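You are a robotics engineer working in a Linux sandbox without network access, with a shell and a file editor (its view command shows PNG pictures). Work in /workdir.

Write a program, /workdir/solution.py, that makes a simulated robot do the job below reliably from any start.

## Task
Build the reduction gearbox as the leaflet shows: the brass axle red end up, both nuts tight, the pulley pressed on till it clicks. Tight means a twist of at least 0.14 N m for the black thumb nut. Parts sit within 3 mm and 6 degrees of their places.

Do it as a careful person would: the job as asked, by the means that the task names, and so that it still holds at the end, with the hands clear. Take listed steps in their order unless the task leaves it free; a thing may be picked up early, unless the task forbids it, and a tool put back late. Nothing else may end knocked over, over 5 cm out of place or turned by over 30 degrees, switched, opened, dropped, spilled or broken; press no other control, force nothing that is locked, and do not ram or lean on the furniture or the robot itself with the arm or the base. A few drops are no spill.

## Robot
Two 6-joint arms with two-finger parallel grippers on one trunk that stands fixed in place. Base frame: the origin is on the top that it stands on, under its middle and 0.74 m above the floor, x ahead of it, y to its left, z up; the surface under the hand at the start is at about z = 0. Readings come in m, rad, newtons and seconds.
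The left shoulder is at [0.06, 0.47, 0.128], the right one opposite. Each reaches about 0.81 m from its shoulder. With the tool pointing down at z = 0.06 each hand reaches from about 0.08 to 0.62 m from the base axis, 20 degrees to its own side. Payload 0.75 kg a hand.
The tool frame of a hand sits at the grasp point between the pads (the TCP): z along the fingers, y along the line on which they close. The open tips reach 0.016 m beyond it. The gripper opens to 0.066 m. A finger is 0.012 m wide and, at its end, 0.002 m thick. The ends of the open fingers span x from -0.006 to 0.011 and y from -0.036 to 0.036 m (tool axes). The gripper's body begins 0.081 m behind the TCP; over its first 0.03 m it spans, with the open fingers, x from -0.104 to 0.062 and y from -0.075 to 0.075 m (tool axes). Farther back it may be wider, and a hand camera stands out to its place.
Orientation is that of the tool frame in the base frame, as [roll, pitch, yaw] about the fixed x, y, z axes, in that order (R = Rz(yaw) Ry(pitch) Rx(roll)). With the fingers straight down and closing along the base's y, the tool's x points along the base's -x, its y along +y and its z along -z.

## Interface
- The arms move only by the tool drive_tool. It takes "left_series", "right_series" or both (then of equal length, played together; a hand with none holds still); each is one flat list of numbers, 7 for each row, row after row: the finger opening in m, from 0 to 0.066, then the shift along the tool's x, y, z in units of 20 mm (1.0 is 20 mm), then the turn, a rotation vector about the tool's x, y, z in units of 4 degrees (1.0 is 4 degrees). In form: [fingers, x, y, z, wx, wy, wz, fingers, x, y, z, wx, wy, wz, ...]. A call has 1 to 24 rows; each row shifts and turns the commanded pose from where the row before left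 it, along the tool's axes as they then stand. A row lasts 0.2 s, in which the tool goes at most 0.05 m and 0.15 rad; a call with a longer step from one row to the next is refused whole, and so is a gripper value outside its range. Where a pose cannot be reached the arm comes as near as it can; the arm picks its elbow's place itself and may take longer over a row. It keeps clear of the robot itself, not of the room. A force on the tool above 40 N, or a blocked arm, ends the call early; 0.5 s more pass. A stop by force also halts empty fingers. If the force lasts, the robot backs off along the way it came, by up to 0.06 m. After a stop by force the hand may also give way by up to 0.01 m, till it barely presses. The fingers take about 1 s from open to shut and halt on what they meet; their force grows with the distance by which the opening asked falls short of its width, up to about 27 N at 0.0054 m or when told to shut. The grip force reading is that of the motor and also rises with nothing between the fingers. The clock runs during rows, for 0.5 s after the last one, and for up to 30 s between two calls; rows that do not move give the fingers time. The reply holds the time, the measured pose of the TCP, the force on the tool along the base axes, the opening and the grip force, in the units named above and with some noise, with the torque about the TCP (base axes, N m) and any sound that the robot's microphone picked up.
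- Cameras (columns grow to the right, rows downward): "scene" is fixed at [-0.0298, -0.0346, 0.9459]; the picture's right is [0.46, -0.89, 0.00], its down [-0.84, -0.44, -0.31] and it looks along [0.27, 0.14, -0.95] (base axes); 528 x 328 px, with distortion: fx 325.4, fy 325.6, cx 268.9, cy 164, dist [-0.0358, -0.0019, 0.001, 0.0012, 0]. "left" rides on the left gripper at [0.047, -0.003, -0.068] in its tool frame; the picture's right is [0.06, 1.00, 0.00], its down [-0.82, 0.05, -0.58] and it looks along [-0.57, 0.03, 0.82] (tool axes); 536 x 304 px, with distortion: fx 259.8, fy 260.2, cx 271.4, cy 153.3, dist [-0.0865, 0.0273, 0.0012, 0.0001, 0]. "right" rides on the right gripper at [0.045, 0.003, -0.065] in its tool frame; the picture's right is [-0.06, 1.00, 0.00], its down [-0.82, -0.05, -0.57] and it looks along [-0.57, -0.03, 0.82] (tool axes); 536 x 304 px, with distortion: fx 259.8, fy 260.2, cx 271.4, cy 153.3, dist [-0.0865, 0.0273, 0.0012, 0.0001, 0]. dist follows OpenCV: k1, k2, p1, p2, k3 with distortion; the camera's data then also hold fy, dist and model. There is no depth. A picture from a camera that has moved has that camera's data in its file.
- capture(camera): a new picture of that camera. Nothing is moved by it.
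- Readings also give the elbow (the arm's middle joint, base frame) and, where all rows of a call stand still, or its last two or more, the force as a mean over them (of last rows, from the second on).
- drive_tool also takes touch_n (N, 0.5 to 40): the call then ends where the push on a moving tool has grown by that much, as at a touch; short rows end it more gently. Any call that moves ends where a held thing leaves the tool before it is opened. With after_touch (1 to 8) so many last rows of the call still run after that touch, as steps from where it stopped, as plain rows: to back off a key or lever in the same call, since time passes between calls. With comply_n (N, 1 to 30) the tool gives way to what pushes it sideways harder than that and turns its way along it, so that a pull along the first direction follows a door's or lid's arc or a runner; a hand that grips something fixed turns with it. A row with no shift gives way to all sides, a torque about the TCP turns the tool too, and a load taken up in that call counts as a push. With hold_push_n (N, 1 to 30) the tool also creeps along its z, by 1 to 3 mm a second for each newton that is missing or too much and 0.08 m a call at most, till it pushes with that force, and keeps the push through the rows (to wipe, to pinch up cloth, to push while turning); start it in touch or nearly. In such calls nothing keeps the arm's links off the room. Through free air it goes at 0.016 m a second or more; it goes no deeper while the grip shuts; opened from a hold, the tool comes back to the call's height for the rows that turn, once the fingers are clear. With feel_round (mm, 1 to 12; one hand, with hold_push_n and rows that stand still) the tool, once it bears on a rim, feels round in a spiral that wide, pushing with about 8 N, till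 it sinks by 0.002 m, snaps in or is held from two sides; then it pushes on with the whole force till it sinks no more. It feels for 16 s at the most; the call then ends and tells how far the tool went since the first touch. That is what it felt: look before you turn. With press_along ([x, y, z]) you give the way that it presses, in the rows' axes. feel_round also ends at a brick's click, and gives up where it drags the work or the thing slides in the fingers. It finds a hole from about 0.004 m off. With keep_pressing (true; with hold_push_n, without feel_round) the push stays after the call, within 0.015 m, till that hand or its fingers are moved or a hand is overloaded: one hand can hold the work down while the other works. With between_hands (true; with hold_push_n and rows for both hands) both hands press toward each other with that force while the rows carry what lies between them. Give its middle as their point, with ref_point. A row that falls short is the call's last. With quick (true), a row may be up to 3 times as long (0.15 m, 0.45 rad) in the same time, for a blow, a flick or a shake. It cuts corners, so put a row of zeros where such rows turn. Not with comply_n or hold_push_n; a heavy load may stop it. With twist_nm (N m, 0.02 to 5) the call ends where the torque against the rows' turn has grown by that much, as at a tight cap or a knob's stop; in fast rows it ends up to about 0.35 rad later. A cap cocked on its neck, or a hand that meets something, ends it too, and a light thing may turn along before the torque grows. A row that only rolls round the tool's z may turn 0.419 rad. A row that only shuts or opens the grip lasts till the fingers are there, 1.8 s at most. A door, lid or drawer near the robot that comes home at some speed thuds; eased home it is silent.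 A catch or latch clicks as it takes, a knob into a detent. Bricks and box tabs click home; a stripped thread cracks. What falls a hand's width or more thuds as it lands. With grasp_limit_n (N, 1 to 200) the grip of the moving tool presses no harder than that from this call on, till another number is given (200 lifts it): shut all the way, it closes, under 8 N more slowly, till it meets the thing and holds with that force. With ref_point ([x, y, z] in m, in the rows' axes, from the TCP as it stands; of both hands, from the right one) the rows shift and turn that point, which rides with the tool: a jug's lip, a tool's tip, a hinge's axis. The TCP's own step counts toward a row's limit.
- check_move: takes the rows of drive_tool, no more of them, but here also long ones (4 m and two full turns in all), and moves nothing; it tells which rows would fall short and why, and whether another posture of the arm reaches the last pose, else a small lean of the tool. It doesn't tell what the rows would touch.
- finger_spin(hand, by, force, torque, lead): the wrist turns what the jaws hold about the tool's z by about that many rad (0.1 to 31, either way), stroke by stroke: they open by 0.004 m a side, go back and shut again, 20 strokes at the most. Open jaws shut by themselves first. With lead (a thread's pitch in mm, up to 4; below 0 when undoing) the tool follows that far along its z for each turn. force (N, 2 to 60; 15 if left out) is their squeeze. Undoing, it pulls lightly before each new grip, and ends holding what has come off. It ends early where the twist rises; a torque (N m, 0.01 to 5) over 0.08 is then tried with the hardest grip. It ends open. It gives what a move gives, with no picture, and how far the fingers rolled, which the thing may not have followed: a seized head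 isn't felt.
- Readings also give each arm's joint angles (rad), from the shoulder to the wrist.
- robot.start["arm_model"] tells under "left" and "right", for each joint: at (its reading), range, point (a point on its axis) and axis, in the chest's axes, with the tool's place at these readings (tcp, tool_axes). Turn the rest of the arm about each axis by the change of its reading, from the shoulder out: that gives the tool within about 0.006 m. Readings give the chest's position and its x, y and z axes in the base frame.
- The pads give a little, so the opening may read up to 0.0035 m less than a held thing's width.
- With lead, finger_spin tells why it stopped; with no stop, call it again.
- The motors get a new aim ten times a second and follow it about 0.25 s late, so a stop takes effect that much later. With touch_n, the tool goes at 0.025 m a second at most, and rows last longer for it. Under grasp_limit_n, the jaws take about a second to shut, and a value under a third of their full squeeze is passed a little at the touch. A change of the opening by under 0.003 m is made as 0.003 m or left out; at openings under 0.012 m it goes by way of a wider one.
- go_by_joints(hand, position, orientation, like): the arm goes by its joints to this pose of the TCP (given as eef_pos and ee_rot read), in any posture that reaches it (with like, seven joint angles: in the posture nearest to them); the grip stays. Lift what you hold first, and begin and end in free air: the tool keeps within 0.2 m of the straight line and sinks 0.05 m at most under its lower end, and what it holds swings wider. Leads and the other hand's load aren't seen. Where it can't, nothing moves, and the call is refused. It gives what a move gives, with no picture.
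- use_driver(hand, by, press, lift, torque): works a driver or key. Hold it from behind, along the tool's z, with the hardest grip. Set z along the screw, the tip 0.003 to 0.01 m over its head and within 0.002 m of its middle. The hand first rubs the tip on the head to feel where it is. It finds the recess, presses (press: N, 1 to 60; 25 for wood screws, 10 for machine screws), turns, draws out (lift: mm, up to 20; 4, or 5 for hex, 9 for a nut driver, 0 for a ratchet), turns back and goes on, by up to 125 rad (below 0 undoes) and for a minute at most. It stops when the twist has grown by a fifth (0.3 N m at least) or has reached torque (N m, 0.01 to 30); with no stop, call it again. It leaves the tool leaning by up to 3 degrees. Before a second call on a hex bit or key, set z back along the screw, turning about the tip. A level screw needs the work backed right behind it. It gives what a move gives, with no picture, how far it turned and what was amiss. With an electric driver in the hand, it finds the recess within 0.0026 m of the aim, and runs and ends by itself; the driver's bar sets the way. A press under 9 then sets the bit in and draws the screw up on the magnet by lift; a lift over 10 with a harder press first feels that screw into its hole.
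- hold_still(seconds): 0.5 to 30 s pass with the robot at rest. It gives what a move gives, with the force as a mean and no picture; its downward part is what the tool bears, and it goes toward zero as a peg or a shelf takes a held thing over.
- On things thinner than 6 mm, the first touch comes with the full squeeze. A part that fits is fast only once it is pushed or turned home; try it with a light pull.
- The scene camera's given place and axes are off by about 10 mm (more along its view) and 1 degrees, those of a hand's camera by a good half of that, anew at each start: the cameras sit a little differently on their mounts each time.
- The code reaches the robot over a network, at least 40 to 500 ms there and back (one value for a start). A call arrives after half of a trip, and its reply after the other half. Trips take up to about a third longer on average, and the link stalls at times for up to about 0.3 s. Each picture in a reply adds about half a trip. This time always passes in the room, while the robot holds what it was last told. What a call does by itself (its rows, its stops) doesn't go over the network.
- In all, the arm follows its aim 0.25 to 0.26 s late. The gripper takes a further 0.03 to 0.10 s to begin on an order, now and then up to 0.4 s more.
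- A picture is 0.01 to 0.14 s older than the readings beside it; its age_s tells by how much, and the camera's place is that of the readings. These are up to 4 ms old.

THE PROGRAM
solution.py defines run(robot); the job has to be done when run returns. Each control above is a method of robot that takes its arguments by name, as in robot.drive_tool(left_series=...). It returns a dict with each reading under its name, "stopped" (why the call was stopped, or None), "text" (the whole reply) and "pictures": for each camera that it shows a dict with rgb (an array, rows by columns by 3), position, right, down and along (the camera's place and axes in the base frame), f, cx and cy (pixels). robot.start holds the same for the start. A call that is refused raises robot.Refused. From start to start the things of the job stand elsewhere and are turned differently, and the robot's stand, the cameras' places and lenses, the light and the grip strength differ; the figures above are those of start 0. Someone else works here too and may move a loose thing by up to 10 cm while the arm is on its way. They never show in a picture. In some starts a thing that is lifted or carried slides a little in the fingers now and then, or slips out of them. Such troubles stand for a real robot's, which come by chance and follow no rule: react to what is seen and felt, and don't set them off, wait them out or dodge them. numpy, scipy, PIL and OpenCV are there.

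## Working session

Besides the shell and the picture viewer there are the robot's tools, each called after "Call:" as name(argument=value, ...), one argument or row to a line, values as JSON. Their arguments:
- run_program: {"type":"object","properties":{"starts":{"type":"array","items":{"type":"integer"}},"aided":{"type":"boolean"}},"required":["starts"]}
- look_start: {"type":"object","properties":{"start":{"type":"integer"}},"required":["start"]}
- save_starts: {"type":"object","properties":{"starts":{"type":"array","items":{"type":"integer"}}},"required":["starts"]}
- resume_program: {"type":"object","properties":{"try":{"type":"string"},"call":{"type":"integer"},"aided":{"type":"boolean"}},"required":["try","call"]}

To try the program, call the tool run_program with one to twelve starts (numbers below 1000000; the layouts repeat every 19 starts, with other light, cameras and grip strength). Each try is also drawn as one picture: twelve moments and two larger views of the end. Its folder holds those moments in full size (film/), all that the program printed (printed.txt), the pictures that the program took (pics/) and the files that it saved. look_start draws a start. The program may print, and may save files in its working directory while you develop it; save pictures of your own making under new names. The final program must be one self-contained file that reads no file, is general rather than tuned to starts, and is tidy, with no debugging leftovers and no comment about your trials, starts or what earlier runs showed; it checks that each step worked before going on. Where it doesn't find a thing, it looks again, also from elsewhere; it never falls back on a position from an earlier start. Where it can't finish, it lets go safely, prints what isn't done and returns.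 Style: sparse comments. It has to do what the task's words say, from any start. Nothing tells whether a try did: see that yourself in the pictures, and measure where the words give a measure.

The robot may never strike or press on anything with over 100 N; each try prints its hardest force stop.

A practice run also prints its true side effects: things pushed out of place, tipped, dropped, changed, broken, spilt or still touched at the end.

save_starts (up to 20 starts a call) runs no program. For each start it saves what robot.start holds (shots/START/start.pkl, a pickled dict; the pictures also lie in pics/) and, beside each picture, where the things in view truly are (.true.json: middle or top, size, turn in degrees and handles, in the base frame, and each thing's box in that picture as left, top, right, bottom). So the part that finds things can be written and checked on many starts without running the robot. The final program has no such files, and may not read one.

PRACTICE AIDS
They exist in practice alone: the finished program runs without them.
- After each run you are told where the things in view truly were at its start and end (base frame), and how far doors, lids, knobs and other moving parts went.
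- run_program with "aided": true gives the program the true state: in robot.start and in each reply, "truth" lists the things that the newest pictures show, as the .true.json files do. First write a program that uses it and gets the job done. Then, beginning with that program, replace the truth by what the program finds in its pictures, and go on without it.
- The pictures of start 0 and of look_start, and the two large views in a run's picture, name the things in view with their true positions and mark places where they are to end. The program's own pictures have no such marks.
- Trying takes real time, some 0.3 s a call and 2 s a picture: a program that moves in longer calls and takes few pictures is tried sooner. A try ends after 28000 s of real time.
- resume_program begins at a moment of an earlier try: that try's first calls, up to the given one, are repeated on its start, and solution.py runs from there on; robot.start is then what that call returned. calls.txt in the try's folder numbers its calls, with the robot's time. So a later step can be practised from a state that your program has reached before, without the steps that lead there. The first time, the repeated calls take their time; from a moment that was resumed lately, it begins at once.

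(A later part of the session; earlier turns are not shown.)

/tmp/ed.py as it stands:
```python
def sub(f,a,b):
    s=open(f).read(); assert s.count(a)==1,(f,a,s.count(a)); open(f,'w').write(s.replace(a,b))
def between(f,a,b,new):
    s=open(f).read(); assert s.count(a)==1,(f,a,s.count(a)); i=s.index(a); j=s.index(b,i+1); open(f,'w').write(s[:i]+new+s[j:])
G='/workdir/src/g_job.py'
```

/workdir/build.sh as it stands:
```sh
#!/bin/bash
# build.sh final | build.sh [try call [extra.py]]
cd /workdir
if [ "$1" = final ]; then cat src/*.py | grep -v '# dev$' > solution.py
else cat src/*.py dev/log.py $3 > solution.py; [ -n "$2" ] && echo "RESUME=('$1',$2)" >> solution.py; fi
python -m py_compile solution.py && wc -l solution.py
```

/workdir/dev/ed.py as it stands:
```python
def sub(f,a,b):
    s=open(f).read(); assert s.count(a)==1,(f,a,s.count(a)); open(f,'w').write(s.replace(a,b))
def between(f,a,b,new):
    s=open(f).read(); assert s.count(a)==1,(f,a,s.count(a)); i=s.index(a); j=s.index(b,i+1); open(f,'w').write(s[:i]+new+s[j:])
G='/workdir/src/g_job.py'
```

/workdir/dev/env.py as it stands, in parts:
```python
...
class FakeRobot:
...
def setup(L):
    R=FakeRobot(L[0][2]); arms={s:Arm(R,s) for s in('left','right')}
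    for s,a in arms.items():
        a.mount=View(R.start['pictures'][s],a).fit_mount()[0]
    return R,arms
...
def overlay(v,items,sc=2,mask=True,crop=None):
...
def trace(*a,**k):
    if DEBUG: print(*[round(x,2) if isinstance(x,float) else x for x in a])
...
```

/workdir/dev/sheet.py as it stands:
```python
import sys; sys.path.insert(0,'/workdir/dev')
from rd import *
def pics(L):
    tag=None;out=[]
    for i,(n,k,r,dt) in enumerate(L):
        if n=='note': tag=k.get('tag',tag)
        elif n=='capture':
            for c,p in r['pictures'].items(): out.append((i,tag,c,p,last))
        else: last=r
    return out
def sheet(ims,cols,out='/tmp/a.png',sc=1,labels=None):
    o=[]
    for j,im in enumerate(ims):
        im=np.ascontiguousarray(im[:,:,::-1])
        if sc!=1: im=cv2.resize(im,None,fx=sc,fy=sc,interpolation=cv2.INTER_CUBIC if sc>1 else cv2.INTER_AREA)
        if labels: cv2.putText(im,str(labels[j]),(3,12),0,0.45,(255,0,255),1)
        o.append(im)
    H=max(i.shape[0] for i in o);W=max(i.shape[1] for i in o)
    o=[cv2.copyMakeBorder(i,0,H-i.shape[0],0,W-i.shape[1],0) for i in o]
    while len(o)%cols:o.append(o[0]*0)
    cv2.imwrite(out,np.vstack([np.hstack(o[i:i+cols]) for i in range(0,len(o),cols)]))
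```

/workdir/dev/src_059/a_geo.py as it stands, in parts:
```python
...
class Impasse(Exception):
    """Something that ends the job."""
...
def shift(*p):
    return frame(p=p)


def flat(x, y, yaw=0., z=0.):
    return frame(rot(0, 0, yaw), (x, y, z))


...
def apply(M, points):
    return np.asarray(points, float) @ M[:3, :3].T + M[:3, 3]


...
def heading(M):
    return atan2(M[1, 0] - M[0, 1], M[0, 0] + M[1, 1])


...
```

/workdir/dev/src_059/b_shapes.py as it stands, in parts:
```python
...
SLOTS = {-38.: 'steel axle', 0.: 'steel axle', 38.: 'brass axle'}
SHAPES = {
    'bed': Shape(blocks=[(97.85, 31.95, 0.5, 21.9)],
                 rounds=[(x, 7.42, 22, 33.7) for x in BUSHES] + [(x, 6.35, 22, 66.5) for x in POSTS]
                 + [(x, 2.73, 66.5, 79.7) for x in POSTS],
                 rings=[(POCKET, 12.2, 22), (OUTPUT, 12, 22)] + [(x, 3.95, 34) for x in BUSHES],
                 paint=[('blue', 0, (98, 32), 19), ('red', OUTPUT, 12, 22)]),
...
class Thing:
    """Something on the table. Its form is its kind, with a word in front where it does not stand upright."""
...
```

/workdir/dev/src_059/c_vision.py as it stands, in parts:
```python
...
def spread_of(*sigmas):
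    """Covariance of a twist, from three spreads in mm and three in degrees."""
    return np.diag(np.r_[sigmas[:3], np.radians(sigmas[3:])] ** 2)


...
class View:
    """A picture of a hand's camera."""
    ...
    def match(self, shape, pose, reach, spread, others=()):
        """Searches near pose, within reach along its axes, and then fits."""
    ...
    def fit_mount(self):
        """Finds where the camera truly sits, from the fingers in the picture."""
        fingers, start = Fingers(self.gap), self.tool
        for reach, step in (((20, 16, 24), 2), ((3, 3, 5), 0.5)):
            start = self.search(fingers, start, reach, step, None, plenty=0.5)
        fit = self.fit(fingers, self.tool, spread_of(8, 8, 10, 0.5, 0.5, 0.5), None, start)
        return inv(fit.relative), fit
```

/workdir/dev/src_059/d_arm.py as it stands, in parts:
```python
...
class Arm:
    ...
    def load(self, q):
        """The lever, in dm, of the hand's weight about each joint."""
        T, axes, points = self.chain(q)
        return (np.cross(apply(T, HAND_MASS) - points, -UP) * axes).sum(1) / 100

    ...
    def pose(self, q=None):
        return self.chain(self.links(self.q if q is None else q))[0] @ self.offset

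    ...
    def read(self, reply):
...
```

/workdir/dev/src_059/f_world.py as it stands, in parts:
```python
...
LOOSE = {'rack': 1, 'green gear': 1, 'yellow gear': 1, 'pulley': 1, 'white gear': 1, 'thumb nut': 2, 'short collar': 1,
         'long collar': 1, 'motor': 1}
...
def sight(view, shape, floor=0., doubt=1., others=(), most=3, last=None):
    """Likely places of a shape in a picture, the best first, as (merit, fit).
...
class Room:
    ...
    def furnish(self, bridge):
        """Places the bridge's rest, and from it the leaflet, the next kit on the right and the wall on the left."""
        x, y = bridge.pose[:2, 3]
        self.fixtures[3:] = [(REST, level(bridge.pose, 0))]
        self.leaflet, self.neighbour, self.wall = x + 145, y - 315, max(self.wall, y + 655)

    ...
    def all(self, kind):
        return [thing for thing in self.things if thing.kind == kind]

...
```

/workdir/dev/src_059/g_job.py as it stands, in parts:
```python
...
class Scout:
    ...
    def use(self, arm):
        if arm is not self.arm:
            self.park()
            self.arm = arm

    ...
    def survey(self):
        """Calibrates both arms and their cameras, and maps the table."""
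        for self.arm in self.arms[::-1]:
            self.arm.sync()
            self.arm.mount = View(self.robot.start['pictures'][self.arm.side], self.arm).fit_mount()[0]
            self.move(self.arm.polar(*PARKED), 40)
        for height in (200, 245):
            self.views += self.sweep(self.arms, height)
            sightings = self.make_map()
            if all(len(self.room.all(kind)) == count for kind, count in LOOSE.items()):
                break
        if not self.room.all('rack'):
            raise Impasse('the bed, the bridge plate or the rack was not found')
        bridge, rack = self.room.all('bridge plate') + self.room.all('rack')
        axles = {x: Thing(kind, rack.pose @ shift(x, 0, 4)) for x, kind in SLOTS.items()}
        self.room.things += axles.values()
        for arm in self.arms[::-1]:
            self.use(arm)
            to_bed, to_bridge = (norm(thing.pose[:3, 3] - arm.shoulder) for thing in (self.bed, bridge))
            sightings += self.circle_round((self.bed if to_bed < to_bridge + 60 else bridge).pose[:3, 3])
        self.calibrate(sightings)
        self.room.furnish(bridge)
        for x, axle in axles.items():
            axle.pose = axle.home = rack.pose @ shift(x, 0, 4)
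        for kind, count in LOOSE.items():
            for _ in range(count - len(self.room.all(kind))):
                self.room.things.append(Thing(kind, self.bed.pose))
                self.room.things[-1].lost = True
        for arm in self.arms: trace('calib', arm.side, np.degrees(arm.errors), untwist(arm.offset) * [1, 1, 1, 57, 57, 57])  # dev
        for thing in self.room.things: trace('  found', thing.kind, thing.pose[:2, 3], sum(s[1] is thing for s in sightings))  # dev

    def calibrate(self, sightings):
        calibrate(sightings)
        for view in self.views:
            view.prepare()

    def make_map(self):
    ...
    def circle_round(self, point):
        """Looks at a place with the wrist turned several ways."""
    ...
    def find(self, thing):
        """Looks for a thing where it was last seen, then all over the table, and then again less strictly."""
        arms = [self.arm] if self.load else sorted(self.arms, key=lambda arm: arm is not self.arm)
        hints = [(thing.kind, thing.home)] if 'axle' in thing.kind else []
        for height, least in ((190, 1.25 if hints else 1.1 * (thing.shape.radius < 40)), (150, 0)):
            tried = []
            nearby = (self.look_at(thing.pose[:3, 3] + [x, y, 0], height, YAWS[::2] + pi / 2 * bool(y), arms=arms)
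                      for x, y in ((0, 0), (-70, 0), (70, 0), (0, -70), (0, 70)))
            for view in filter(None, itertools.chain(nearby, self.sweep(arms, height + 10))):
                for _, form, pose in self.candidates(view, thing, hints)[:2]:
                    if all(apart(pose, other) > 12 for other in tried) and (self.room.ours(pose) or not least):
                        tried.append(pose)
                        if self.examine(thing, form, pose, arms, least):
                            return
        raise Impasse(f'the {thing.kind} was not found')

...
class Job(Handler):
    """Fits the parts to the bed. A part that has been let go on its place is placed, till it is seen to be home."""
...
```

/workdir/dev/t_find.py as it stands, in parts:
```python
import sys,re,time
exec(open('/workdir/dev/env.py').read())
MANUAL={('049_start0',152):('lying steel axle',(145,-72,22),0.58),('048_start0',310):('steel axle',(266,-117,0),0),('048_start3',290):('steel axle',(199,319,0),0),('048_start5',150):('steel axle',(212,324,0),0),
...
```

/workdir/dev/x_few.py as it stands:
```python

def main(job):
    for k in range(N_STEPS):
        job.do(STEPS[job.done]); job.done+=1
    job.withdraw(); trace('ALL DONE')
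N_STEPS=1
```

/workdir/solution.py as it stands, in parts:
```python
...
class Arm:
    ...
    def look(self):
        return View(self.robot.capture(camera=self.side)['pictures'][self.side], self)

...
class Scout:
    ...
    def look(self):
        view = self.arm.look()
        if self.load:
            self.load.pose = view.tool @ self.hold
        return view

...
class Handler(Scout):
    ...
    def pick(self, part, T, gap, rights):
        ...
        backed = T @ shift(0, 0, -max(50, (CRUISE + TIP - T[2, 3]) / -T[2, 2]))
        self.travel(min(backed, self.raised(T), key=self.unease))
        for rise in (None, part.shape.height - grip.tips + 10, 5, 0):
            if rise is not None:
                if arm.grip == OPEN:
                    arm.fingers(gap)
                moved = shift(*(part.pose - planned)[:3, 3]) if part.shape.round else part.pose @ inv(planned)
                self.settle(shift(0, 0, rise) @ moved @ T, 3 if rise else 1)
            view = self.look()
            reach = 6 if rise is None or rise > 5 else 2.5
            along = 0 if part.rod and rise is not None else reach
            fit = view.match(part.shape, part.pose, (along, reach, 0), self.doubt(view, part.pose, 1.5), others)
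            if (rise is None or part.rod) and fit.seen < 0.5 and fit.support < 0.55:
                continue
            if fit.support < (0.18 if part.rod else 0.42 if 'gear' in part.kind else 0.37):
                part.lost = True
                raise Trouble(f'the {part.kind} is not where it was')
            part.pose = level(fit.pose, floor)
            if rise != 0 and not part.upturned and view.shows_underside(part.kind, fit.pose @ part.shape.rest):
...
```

```bash
cd /workdir && cat > dev/t_survey.py <<'EOF'
# replay the survey of a run from its pics; arm model from a dev run
import sys,json,time; A=sys.argv[1:]; sys.argv=['x']; exec(open('/workdir/dev/env.py').read())
def pic(f):
    p=json.load(open(f[:-4]+'.json')); p['rgb']=cv2.imread(f)[:,:,::-1].copy(); return p
def replay(run,model,n=22):
    st=dict(load(model+'/')[0][2]); d=f'/workdir/runs/{run}/pics/'
    job=Job(FakeRobot(st))
    for a in job.arms: a.mount=View(st['pictures'][a.side],a).fit_mount()[0]
    fs=sorted(glob.glob(d+'*.png'),key=lambda f:int(os.path.basename(f).split('_')[0]))[3:3+n]
    arms={a.side:a for a in job.arms}
    job.views=[View(pic(f),arms[f.split('_')[-1][:-4]]) for f in fs]
    for v,f in zip(job.views,fs): v.name=os.path.basename(f)[:-4]
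    job.sightings=job.make_map(); return job
if A:
    job=replay(*A)
    for t in job.room.things: print(t.kind,t.pose[:2,3],round(np.degrees(heading(t.pose))),sum(s[1] is t for s in job.sightings))
    for v in job.views:
        r=[(round(m,2),round(f.support,2),round(f.seen,2),f.pose[:3,3].round(),round(np.degrees(heading(f.pose)))) for m,f in sight(v,SHAPES['rack'],0,1.5)]
        if r: print(v.name,r)
EOF
timeout 500 python3 dev/t_survey.py 059_start84 060_start84 | sed 's/np.float64//g; s/array//g'
```

```text
bed [419.75 341.87] -121 4
bridge plate [414.67  -1.98] -91 4
rack [232.1  271.57] -91 1
green gear [201.07 171.1 ] -4 4
yellow gear [287.5  158.66] 0 3
pulley [ 235.36 -135.85] 0 6
white gear [ 174.71 -211.57] 4 3
thumb nut [289.21  69.83] 0 6
thumb nut [197.77  48.64] 0 3
short collar [354.18   8.06] 0 8
long collar [303.95 323.88] 0 4
motor [244.42  29.48] 0 7
007_right [((0.41), (0.41), (0.57), ([ 329., -677.,   -0.]), 76), ((0.33), (0.35), (1.0), ([ 343., -594.,    1.]), -143), ((0.26), (0.28), (0.83), ([ 230., -379.,   -2.]), -117)]
010_right [((0.28), (0.28), (1.0), ([ 246., -359.,    0.]), -88), ((0.19), (0.22), (1.0), ([ 306., -391.,    1.]), -176), ((0.18), (0.2), (0.99), ([ 241., -413.,    0.]), 81)]
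012_right [((0.46), (0.46), (0.61), ([ 216., -339.,    2.]), -94), ((0.33), (0.34), (0.69), ([ 271., -341.,   -1.]), -133), ((0.27), (0.27), (0.98), ([ 211., -404.,    2.]), 87)]
017_right [((0.36), (0.38), (1.0), ([398., -47.,   1.]), -105), ((0.26), (0.32), (0.94), ([512., -84.,   1.]), -166), ((0.17), (0.21), (0.72), ([ 205., -135.,    1.]), -13)]
019_right [((0.4), (0.4), (1.0), ([ 552., -244.,   -4.]), -171), ((0.33), (0.33), (1.0), ([ 531., -118.,    0.]), 104), ((0.25), (0.25), (1.0), ([ 348., -477.,    0.]), 102)]
021_right [((0.5), (0.5), (1.0), ([ 599., -637.,   -3.]), 155), ((0.42), (0.42), (1.0), ([ 582., -458.,    2.]), -179), ((0.29), (0.29), (1.0), ([ 604., -571.,   -1.]), -170)]
024_right [((0.53), (0.53), (0.74), ([ 567., -623.,    3.]), 80), ((0.37), (0.37), (1.0), ([505., -73.,   2.]), -99), ((0.27), (0.28), (1.0), ([ 495., -148.,    1.]), 86)]
026_right [((0.41), (0.41), (0.96), ([ 658., -192.,    1.]), 76), ((0.36), (0.36), (0.64), ([507., -49.,  -1.]), -75), ((0.33), (0.33), (1.0), ([640., -37.,  -2.]), -98)]
028_right [((0.31), (0.31), (0.98), ([525.,   1.,   2.]), 86), ((0.31), (0.31), (1.0), ([586.,  99.,   2.]), 90), ((0.23), (0.23), (1.0), ([393., -23.,  -0.]), -90)]
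031_right [((0.65), (0.65), (1.0), ([232., 276.,  -2.]), -91), ((0.25), (0.26), (0.57), ([417., -44.,  -2.]), -163), ((0.25), (0.25), (1.0), ([503., -82.,   1.]), 161)]
037_left [((0.36), (0.36), (0.88), ([399., 351.,  -1.]), -122), ((0.31), (0.31), (1.0), ([364., 296.,   2.]), 56)]
040_left [((0.29), (0.29), (1.0), ([380., 330.,   0.]), -114), ((0.22), (0.22), (0.51), ([385., 264.,   2.]), 149), ((0.19), (0.2), (1.0), ([318., 316.,  -1.]), -42)]
042_left [((0.28), (0.35), (0.51), ([384.,  74.,   1.]), 21), ((0.19), (0.24), (1.0), ([197.,   3.,  -1.]), -91), ((0.15), (0.18), (1.0), ([ 218., -111.,   -0.]), 138)]
044_left [((0.79), (0.79), (0.47), ([232., 286.,   1.]), -91), ((0.34), (0.34), (1.0), ([379., 317.,  -2.]), -121), ((0.27), (0.28), (1.0), ([218., 212.,   0.]), 68)]
047_left [((0.37), (0.37), (0.47), ([241., 287.,  -2.]), -100), ((0.34), (0.34), (0.95), ([402., 356.,  -1.]), -120), ((0.32), (0.32), (0.86), ([217., 211.,  -1.]), 72)]
049_left [((0.38), (0.38), (0.67), ([402., 351.,   1.]), -124), ((0.26), (0.26), (1.0), ([363., 310.,  -1.]), 59)]
051_left [((0.24), (0.28), (0.59), ([510., 147.,  -2.]), -149)]
054_left [((0.36), (0.36), (0.86), ([559., -66.,  -0.]), -37), ((0.32), (0.32), (1.0), ([597.,   6.,  -0.]), 106), ((0.27), (0.3), (1.0), ([605.,  71.,   3.]), -138)]
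056_left [((0.33), (0.33), (1.0), ([527., -82.,  -0.]), 97), ((0.29), (0.29), (0.98), ([523., -26.,   3.]), -97), ((0.17), (0.17), (1.0), ([395.,  28.,  -0.]), -91)]
058_left [((0.31), (0.38), (0.86), ([490., 126.,  -3.]), -85), ((0.28), (0.34), (1.0), ([533.,  92.,  -1.]), 173), ((0.15), (0.16), (0.65), ([538.,   3.,  -1.]), 74)]
```

```bash
cd /workdir && cat > /tmp/e4.py <<'EOF'
exec(open('dev/ed.py').read())
between(G,"        if not self.room.all('rack'):","        for arm in self.arms: trace('calib'",'''        if not self.bed:
            raise Impasse('the bed or the bridge plate was not found')
        bridge, = self.room.all('bridge plate')
        for arm in self.arms[::-1]:
            self.use(arm)
            to_bed, to_bridge = (norm(thing.pose[:3, 3] - arm.shoulder) for thing in (self.bed, bridge))
            sightings += self.circle_round((self.bed if to_bed < to_bridge + 60 else bridge).pose[:3, 3])
        self.calibrate(sightings)
        self.room.furnish(bridge)
        for kind, count in LOOSE.items():
            for _ in range(count - len(self.room.all(kind))):
                self.room.things.append(Thing(kind, self.bed.pose))
                self.room.things[-1].lost = True
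        rack, = self.room.all('rack')
        trace('rack before', rack.pose[:3, 3], np.degrees(heading(rack.pose)))  # dev
        self.find(rack)
        trace('rack after', rack.pose[:3, 3], np.degrees(heading(rack.pose)))  # dev
        self.room.things += [Thing(kind, rack.pose @ shift(x, 0, 4)) for x, kind in SLOTS.items()]
''')
sub(G,"""                if 'axle' not in thing.kind and norm(thing.pose[:3, 3] - view.eye) < 350 \\
""","""                if norm(thing.pose[:3, 3] - view.eye) < 350 \\
""")
sub(G,"1.1 * (thing.shape.radius < 40)","1.1 * (thing.shape.radius < 60)")
sub(G,'''"""Calibrates both arms and their cameras, and maps the table."""''','''"""Calibrates both arms and their cameras, and maps the table. The axles are known by their slots."""''')
EOF
python3 /tmp/e4.py && sed -n '/def survey/,/def calibrate/p' src/g_job.py | grep -v '# dev'
```

```text
    def survey(self):
        """Calibrates both arms and their cameras, and maps the table. The axles are known by their slots."""
        for self.arm in self.arms[::-1]:
            self.arm.sync()
            self.arm.mount = View(self.robot.start['pictures'][self.arm.side], self.arm).fit_mount()[0]
            self.move(self.arm.polar(*PARKED), 40)
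        for height in (200, 245):
            self.views += self.sweep(self.arms, height)
            sightings = self.make_map()
            if all(len(self.room.all(kind)) == count for kind, count in LOOSE.items()):
                break
        if not self.bed:
            raise Impasse('the bed or the bridge plate was not found')
        bridge, = self.room.all('bridge plate')
        for arm in self.arms[::-1]:
            self.use(arm)
            to_bed, to_bridge = (norm(thing.pose[:3, 3] - arm.shoulder) for thing in (self.bed, bridge))
            sightings += self.circle_round((self.bed if to_bed < to_bridge + 60 else bridge).pose[:3, 3])
        self.calibrate(sightings)
        self.room.furnish(bridge)
        for kind, count in LOOSE.items():
            for _ in range(count - len(self.room.all(kind))):
                self.room.things.append(Thing(kind, self.bed.pose))
                self.room.things[-1].lost = True
        rack, = self.room.all('rack')
        self.find(rack)
        self.room.things += [Thing(kind, rack.pose @ shift(x, 0, 4)) for x, kind in SLOTS.items()]

    def calibrate(self, sightings):
```

Call:
save_starts(
  starts=[81],
)

```text
shots/81: start.pkl, pics/000_scene.true.json, pics/000_right.true.json, pics/000_left.true.json
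```

```bash
cd /workdir && cat > /tmp/t7.py <<'EOF'
import sys; sys.argv=['x']; exec(open('/workdir/dev/t_survey.py').read())
import pickle
st=pickle.load(open('/workdir/shots/81/start.pkl','rb'))
load=lambda m:[(0,0,st)]
job=replay('059_start81','x'); arm=job.arms[0]; arm.gap=32
bed=flat(199,67,radians(-172)); nut=SHAPES['thumb nut']; ims=[]
for n in (745,759,772,776,782):
    v=View(pic(f'/workdir/runs/059_start81/pics/{n}_right.png'),arm); row=[]
    for z in (73,75,77,79,81):
        p=bed@shift(84,0,z); f=v.match(nut,p,(8,8,0),spread_of(2,2,1,.5,.5,5)); row.append((z,round(float(f.support),2),(f.pose-p)[:3,3].round(1).tolist()))
        if z==79: ims.append(overlay(v,[(nut,f.pose,[])],3,False,(apply(f.pose,[0,0,6]),150)))
    print(n,row)
cv2.imwrite('/tmp/m.png',np.hstack(ims)[:,:,::-1])
EOF
timeout 500 python3 /tmp/t7.py
```

```text
745 [(73, 0.44, [-1.9, 0.9, 2.1]), (75, 0.76, [-2.2, 3.0, 3.4]), (77, 0.82, [-2.0, 3.5, 2.2]), (79, 0.81, [-1.8, 3.9, 0.9]), (81, 0.8, [-1.7, 4.3, -0.4])]
759 [(73, 0.72, [-2.6, 2.5, 3.1]), (75, 0.78, [-2.4, 3.2, 2.2]), (77, 0.78, [-2.2, 3.6, 1.4]), (79, 0.78, [-2.0, 4.1, 0.5]), (81, 0.78, [-1.9, 4.6, -0.3])]
772 [(73, 0.44, [-3.0, 1.6, 2.0]), (75, 0.77, [-2.6, 3.0, 2.4]), (77, 0.85, [-2.4, 3.8, 2.0]), (79, 0.85, [-2.2, 4.2, 1.0]), (81, 0.86, [-2.0, 4.6, 0.0])]
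776 [(73, 0.39, [-3.0, 0.5, 2.1]), (75, 0.56, [-2.4, 2.9, 3.2]), (77, 0.74, [-2.2, 3.6, 2.7]), (79, 0.75, [-2.1, 4.0, 1.5]), (81, 0.74, [-1.9, 4.4, 0.3])]
782 [(73, 0.42, [-2.8, 0.3, 1.7]), (75, 0.68, [-1.8, 2.6, 3.0]), (77, 0.74, [-1.6, 3.0, 1.8]), (79, 0.74, [-1.5, 3.4, 0.6]), (81, 0.74, [-1.4, 3.8, -0.6])]
```

View /tmp/m.png

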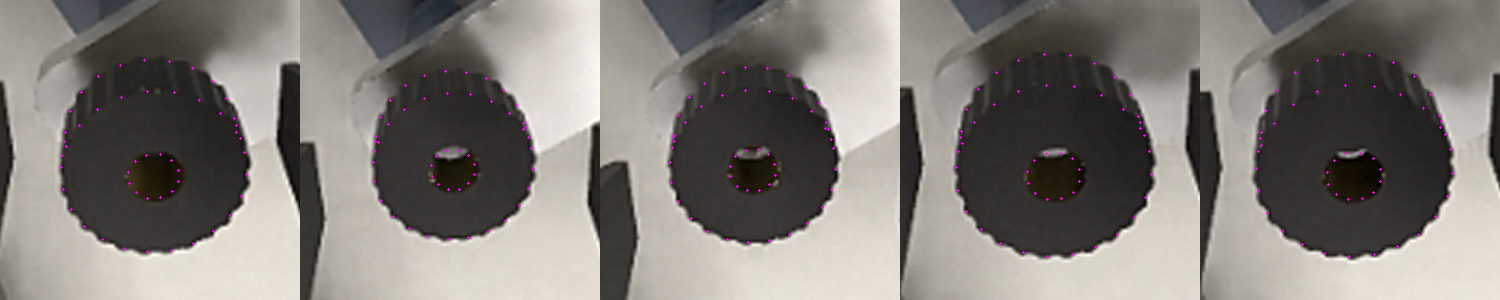

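```bash
cd /workdir && cat > /tmp/e5.py <<'EOF'
exec(open('dev/ed.py').read())
sub(G,"""            view = self.look()
            fit = view.match(nut.shape, nut.pose, (4, 4, 0), spread_of(2, 2, 1, 0.5, 0.5, 5))
""","""            view, spread = self.look(), spread_of(2, 2, 1, 0.5, 0.5, 5)
            fit = view.match(nut.shape, nut.pose, (4, 4, 0), spread)
            if fit.support < 0.5:
                fit = max(fit, view.match(nut.shape, nut.pose, (8, 8, 4), spread * 4), key=lambda fit: fit.support)
""")
EOF
python3 /tmp/e5.py && cat >> /tmp/t7.py <<'EOF'
print('wide')
for n in (745,759):
    v=View(pic(f'/workdir/runs/059_start81/pics/{n}_right.png'),arm); s=spread_of(2,2,1,.5,.5,5)
    for off in ((0,0,76),(2,-2,77),(2,-3,78),(-5,8,77)):
        p=shift(off[0],off[1],0)@bed@shift(84,0,off[2]); a=v.match(nut,p,(4,4,0),s); f=v.match(nut,p,(8,8,4),s*4)
        print(n,off,round(float(a.support),2),round(float(f.support),2),(f.pose[:3,3]-apply(bed,[84,0,0])).round(1))
EOF
timeout 500 python3 /tmp/t7.py | sed -n '/wide/,$p'; cat src/*.py dev/log.py dev/x_few.py > solution.py && echo -e "\nN_STEPS=0" >> solution.py && python -m py_compile solution.py && echo built
```

```text
wide
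745 (0, 0, 76) 0.79 0.46 [-2.2  2.3 77.7]
745 (2, -2, 77) 0.8 0.56 [-1.8  2.9 78.5]
745 (2, -3, 78) 0.52 0.81 [-1.8  4.2 80.2]
745 (-5, 8, 77) 0.29 0.79 [-1.7  4.2 80.2]
759 (0, 0, 76) 0.77 0.56 [-2.1  3.5 78.1]
759 (2, -2, 77) 0.76 0.63 [-1.9  3.9 79. ]
759 (2, -3, 78) 0.19 0.71 [-1.8  4.2 79.8]
759 (-5, 8, 77) 0.77 0.72 [-1.9  4.2 79.6]
built
```

Call:
run_program(
  starts=[84,4,6,12],
)

```text
start 84: the program ran to its end; ended at 157 s after 85 calls; force stops 0; side effects: none; picture: runs/062_start84/film.png
truly, at the start (base frame, m): gearbox bed middle [0.417, 0.343, 0.041], turned -120.0 degrees; pinion motor middle [0.245, 0.03, 0.018], turned -171.0 degrees; long output axle middle [0.23, 0.247, 0.037], turned -90.0 degrees; long collar middle [0.302, 0.324, 0.009], turned 174.0 degrees; white nylon gear middle [0.177, -0.211, 0.008], turned -10.0 degrees; yellow nylon gear middle [0.287, 0.159, 0.008], turned -160.0 degrees; green nylon gear middle [0.201, 0.17, 0.007], turned -26.0 degrees; bridge plate middle [0.415, 0.0, 0.015], turned -90.0 degrees; black thumb nut middle [0.198, 0.048, 0.006], turned 123.0 degrees; black thumb nut middle [0.289, 0.07, 0.006], turned -79.0 degrees; output pulley middle [0.237, -0.135, 0.007], turned 84.0 degrees; drive wheel middle [0.365, -0.46, 0.03], turned 90.0 degrees; brass thumb nut middle [0.41, -0.39, 0.008], turned -90.0 degrees; tall spacer middle [0.345, -0.385, 0.014], turned -90.0 degrees; brass thumb nut middle [0.41, -0.334, 0.008], turned -90.0 degrees; robot chassis middle [0.31, -0.61, 0.042], turned -90.0 degrees
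truly, at the end (base frame, m): gearbox bed middle [0.417, 0.343, 0.041], turned -120.0 degrees; pinion motor middle [0.245, 0.03, 0.018], turned -171.0 degrees; short steel axle middle [0.23, 0.323, 0.031], turned -90.0 degrees; short steel axle middle [0.23, 0.285, 0.031], turned -90.0 degrees; long output axle middle [0.23, 0.247, 0.037], turned -90.0 degrees; short collar middle [0.355, 0.01, 0.005], turned -60.0 degrees; long collar middle [0.302, 0.324, 0.009], turned 174.0 degrees; white nylon gear middle [0.177, -0.211, 0.008], turned -10.0 degrees; yellow nylon gear middle [0.287, 0.159, 0.008], turned -160.0 degrees; green nylon gear middle [0.201, 0.17, 0.007], turned -26.0 degrees; bridge plate middle [0.415, 0.0, 0.015], turned -90.0 degrees; black thumb nut middle [0.198, 0.048, 0.006], turned 123.0 degrees; black thumb nut middle [0.289, 0.07, 0.006], turned -79.0 degrees; output pulley middle [0.237, -0.135, 0.007], turned 84.0 degrees; drive wheel middle [0.365, -0.46, 0.03], turned 90.0 degrees; yellow drive motor middle [0.245, -0.465, 0.011], turned -90.0 degrees

start 4: the program ran to its end; ended at 167 s after 87 calls; force stops 0; side effects: none; picture: runs/062_start4/film.png
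truly, at the start (base frame, m): gearbox bed middle [0.275, -0.046, 0.041], turned -96.0 degrees; pinion motor middle [0.101, 0.159, 0.018], turned 140.0 degrees; white nylon gear middle [0.138, 0.053, 0.008], turned 68.0 degrees; yellow nylon gear middle [0.292, 0.112, 0.008], turned 75.0 degrees; green nylon gear middle [0.407, 0.093, 0.007], turned -84.0 degrees; bridge plate middle [0.365, -0.05, 0.015], turned -90.0 degrees; black thumb nut middle [0.232, -0.34, 0.006], turned 106.0 degrees; black thumb nut middle [0.084, -0.279, 0.006], turned 177.0 degrees; output pulley middle [0.335, -0.193, 0.007], turned 59.0 degrees; leaflet middle [0.584, -0.02, 0.133], turned -90.0 degrees; tall spacer middle [0.295, -0.385, 0.014], turned -90.0 degrees; brass thumb nut middle [0.36, -0.384, 0.008], turned -90.0 degrees; long battery cell middle [0.223, -0.415, 0.012], turned -90.0 degrees; long battery cell middle [0.177, -0.415, 0.012], turned -90.0 degrees; drive wheel middle [0.315, -0.51, 0.03], turned 90.0 degrees
truly, at the end (base frame, m): gearbox bed middle [0.275, -0.046, 0.041], turned -96.0 degrees; pinion motor middle [0.101, 0.159, 0.018], turned 140.0 degrees; short steel axle middle [0.18, 0.273, 0.031], turned -90.0 degrees; short steel axle middle [0.18, 0.235, 0.031], turned -90.0 degrees; long output axle middle [0.18, 0.197, 0.037], turned -90.0 degrees; white nylon gear middle [0.138, 0.053, 0.008], turned 68.0 degrees; yellow nylon gear middle [0.292, 0.112, 0.008], turned 75.0 degrees; green nylon gear middle [0.407, 0.093, 0.007], turned -84.0 degrees; bridge plate middle [0.365, -0.05, 0.015], turned -90.0 degrees; black thumb nut middle [0.232, -0.34, 0.006], turned 106.0 degrees; black thumb nut middle [0.084, -0.279, 0.006], turned 177.0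 degrees; output pulley middle [0.335, -0.193, 0.007], turned 59.0 degrees; drive wheel middle [0.315, -0.51, 0.03], turned 90.0 degrees; tall spacer middle [0.295, -0.435, 0.014], turned -90.0 degrees; long battery cell middle [0.223, -0.415, 0.012], turned -90.0 degrees; yellow drive motor middle [0.195, -0.515, 0.011], turned -90.0 degrees

start 6: the program ran to its end; ended at 171 s after 85 calls; force stops 0; side effects: none; picture: runs/062_start6/film.png
truly, at the start (base frame, m): gearbox bed middle [0.16, 0.133, 0.041], turned 117.0 degrees; pinion motor middle [0.283, -0.013, 0.018], turned -123.0 degrees; long collar middle [0.305, 0.04, 0.009], turned -62.0 degrees; white nylon gear middle [0.331, 0.097, 0.008], turned 73.0 degrees; yellow nylon gear middle [0.401, 0.218, 0.008], turned 174.0 degrees; green nylon gear middle [0.444, 0.393, 0.007], turned -30.0 degrees; bridge plate middle [0.415, 0.05, 0.015], turned -90.0 degrees; black thumb nut middle [0.27, 0.097, 0.006], turned 92.0 degrees; black thumb nut middle [0.23, -0.023, 0.006], turned 108.0 degrees; output pulley middle [0.47, 0.101, 0.007], turned 11.0 degrees; drive wheel middle [0.365, -0.41, 0.03], turned 90.0 degrees; robot chassis middle [0.31, -0.56, 0.042], turned -90.0 degrees; brass thumb nut middle [0.41, -0.34, 0.008], turned -90.0 degrees; tall spacer middle [0.345, -0.335, 0.014], turned -90.0 degrees; yellow drive motor middle [0.245, -0.415, 0.011], turned -90.0 degrees; brass thumb nut middle [0.41, -0.284, 0.008], turned -90.0 degrees
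truly, at the end (base frame, m): gearbox bed middle [0.16, 0.133, 0.041], turned 117.0 degrees; pinion motor middle [0.283, -0.013, 0.018], turned -123.0 degrees; short steel axle middle [0.23, 0.373, 0.031], turned -90.0 degrees; short steel axle middle [0.23, 0.335, 0.031], turned -90.0 degrees; long output axle middle [0.23, 0.297, 0.037], turned -90.0 degrees; short collar middle [0.289, 0.27, 0.005], turned -15.0 degrees; long collar middle [0.305, 0.04, 0.009], turned -62.0 degrees; white nylon gear middle [0.331, 0.097, 0.008], turned 73.0 degrees; yellow nylon gear middle [0.401, 0.218, 0.008], turned 174.0 degrees; green nylon gear middle [0.444, 0.393, 0.007], turned -30.0 degrees; bridge plate middle [0.415, 0.05, 0.015], turned -90.0 degrees; black thumb nut middle [0.27, 0.097, 0.006], turned 92.0 degrees; black thumb nut middle [0.23, -0.023, 0.006], turned 108.0 degrees; output pulley middle [0.47, 0.101, 0.007], turned 11.0 degrees; robot chassis middle [0.31, -0.56, 0.042], turned -90.0 degrees; yellow drive motor middle [0.245, -0.415, 0.011], turned -90.0 degrees

start 12: the program ran to its end; ended at 172 s after 87 calls; force stops 0; side effects: none; picture: runs/062_start12/film.png
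truly, at the start (base frame, m): gearbox bed middle [0.125, -0.025, 0.041], turned 69.0 degrees; pinion motor middle [0.058, 0.112, 0.018], turned -112.0 degrees; short collar middle [0.133, 0.339, 0.005], turned 144.0 degrees; long collar middle [0.343, 0.316, 0.009], turned 27.0 degrees; white nylon gear middle [0.315, -0.109, 0.008], turned 86.0 degrees; yellow nylon gear middle [0.249, 0.224, 0.008], turned 112.0 degrees; green nylon gear middle [0.134, 0.232, 0.007], turned -149.0 degrees; bridge plate middle [0.415, 0.1, 0.015], turned -90.0 degrees; black thumb nut middle [0.218, 0.122, 0.006], turned -27.0 degrees; black thumb nut middle [0.338, 0.008, 0.006], turned -80.0 degrees; output pulley middle [0.206, -0.181, 0.007], turned 74.0 degrees; tall spacer middle [0.345, -0.235, 0.014], turned -90.0 degrees; long battery cell middle [0.273, -0.265, 0.012], turned -90.0 degrees; long battery cell middle [0.227, -0.265, 0.012], turned -90.0 degrees; tall spacer middle [0.345, -0.285, 0.014], turned -90.0 degrees; leaflet middle [0.581, 0.241, 0.133], turned -98.0 degrees
truly, at the end (base frame, m): gearbox bed middle [0.125, -0.025, 0.041], turned 69.0 degrees; pinion motor middle [0.058, 0.112, 0.018], turned -112.0 degrees; short steel axle middle [0.23, 0.423, 0.031], turned -90.0 degrees; short steel axle middle [0.23, 0.385, 0.031], turned -90.0 degrees; long output axle middle [0.23, 0.347, 0.037], turned -90.0 degrees; short collar middle [0.133, 0.339, 0.005], turned 144.0 degrees; long collar middle [0.343, 0.316, 0.009], turned 27.0 degrees; white nylon gear middle [0.315, -0.109, 0.008], turned 86.0 degrees; yellow nylon gear middle [0.249, 0.224, 0.008], turned 112.0 degrees; green nylon gear middle [0.134, 0.232, 0.007], turned -149.0 degrees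; bridge plate middle [0.415, 0.1, 0.015], turned -90.0 degrees; black thumb nut middle [0.218, 0.122, 0.006], turned -27.0 degrees; black thumb nut middle [0.338, 0.008, 0.006], turned -80.0 degrees; output pulley middle [0.206, -0.181, 0.007], turned 74.0 degrees; robot chassis middle [0.31, -0.51, 0.042], turned -90.0 degrees; yellow drive motor middle [0.245, -0.365, 0.011], turned -90.0 degrees
```

```bash
cd /workdir && ./build.sh final; for d in runs/061_*; do echo $d; grep -E "rack before|rack after|search rack|GAVE" $d/trace.txt | sed 's/np.float64//g; s/array//g; s/ true None//' | cut -c1-170; done
```

```text
2255 solution.py
runs/061_*grep: runs/061_*/trace.txt: No such file or directory
```

```bash
cd /workdir && ls -d runs/06*; for d in runs/062_*; do echo $d; grep -E "rack before|rack after|search rack|GAVE" $d/trace.txt | sed 's/np.float64//g; s/array//g; s/ true None//' | cut -c1-130; done; grep -nE "[^.]trace|checkpoint|true_of|sounds|truth|open\(|# dev|DEBUG" solution.py; awk 'length>120{print "long "FNR}' solution.py
```

```text
runs/060_start84
runs/062_start12
runs/062_start4
runs/062_start6
runs/062_start84
runs/062_start12
[72] rack before [228.3 386.9   0. ] -89.91
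[76] search rack [((0.71), 'rack', ([228., 387.,   0.]), -1.57)]
[78] search rack [((0.69), 'rack', ([228., 387.,   0.]), -1.57), ((0.62), 'rack', ([228., 387.,   0.]), -1.57)]
[80] search rack [((0.7), 'rack', ([229., 387.,   0.]), -1.57), ((0.63), 'rack', ([229., 387.,   0.]), -1.57)]
[82] search rack [((0.71), 'rack', ([229., 387.,   0.]), -1.57), ((0.62), 'rack', ([229., 387.,   0.]), -1.57)]
[82] rack after [228.8 386.9   0. ] -89.95
runs/062_start4
[74] rack before [181.7 236.    0. ] -89.67
[78] search rack [((0.74), 'rack', ([181., 235.,   0.]), -1.57)]
[80] search rack [((0.7), 'rack', ([181., 236.,   0.]), -1.56), ((0.63), 'rack', ([181., 236.,   0.]), -1.56)]
[82] search rack [((0.76), 'rack', ([182., 236.,   0.]), -1.56), ((0.68), 'rack', ([182., 236.,   0.]), -1.56)]
[82] rack after [181.7 235.9   0. ] -89.63
runs/062_start6
[71] rack before [227.6 334.6   0. ] -89.95
[74] search rack [((0.72), 'rack', ([227., 335.,   0.]), -1.57)]
[76] search rack [((0.66), 'rack', ([227., 335.,   0.]), -1.57), ((0.59), 'rack', ([227., 335.,   0.]), -1.57)]
[78] search rack [((0.71), 'rack', ([227., 335.,   0.]), -1.57), ((0.63), 'rack', ([227., 335.,   0.]), -1.57)]
[80] search rack [((0.71), 'rack', ([227., 335.,   0.]), -1.57), ((0.64), 'rack', ([227., 335.,   0.]), -1.57)]
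[80] rack after [226.9 335.    0. ] -89.98
runs/062_start84
[72] rack before [232.5 285.7   0. ] -90.57
[76] search rack [((0.73), 'rack', ([233., 287.,   0.]), -1.58)]
[78] search rack [((0.7), 'rack', ([233., 287.,   0.]), -1.58), ((0.63), 'rack', ([233., 287.,   0.]), -1.58)]
[80] search rack [((0.7), 'rack', ([233., 287.,   0.]), -1.58), ((0.63), 'rack', ([233., 287.,   0.]), -1.58)]
[80] rack after [232.7 286.9   0. ] -90.54
```

```bash
cd /workdir && wc -l solution.py && md5sum solution.py && cp solution.py /tmp/cur.py && ./build.sh final && md5sum solution.py && python -c "import ast;ast.parse(open('solution.py').read())" && ls runs | tail -5
```

```text
2255 solution.py
e312e07d011140e052f73c1845fbd5dc  solution.py
2255 solution.py
e312e07d011140e052f73c1845fbd5dc  solution.py
060_start84
062_start12
062_start4
062_start6
062_start84
```

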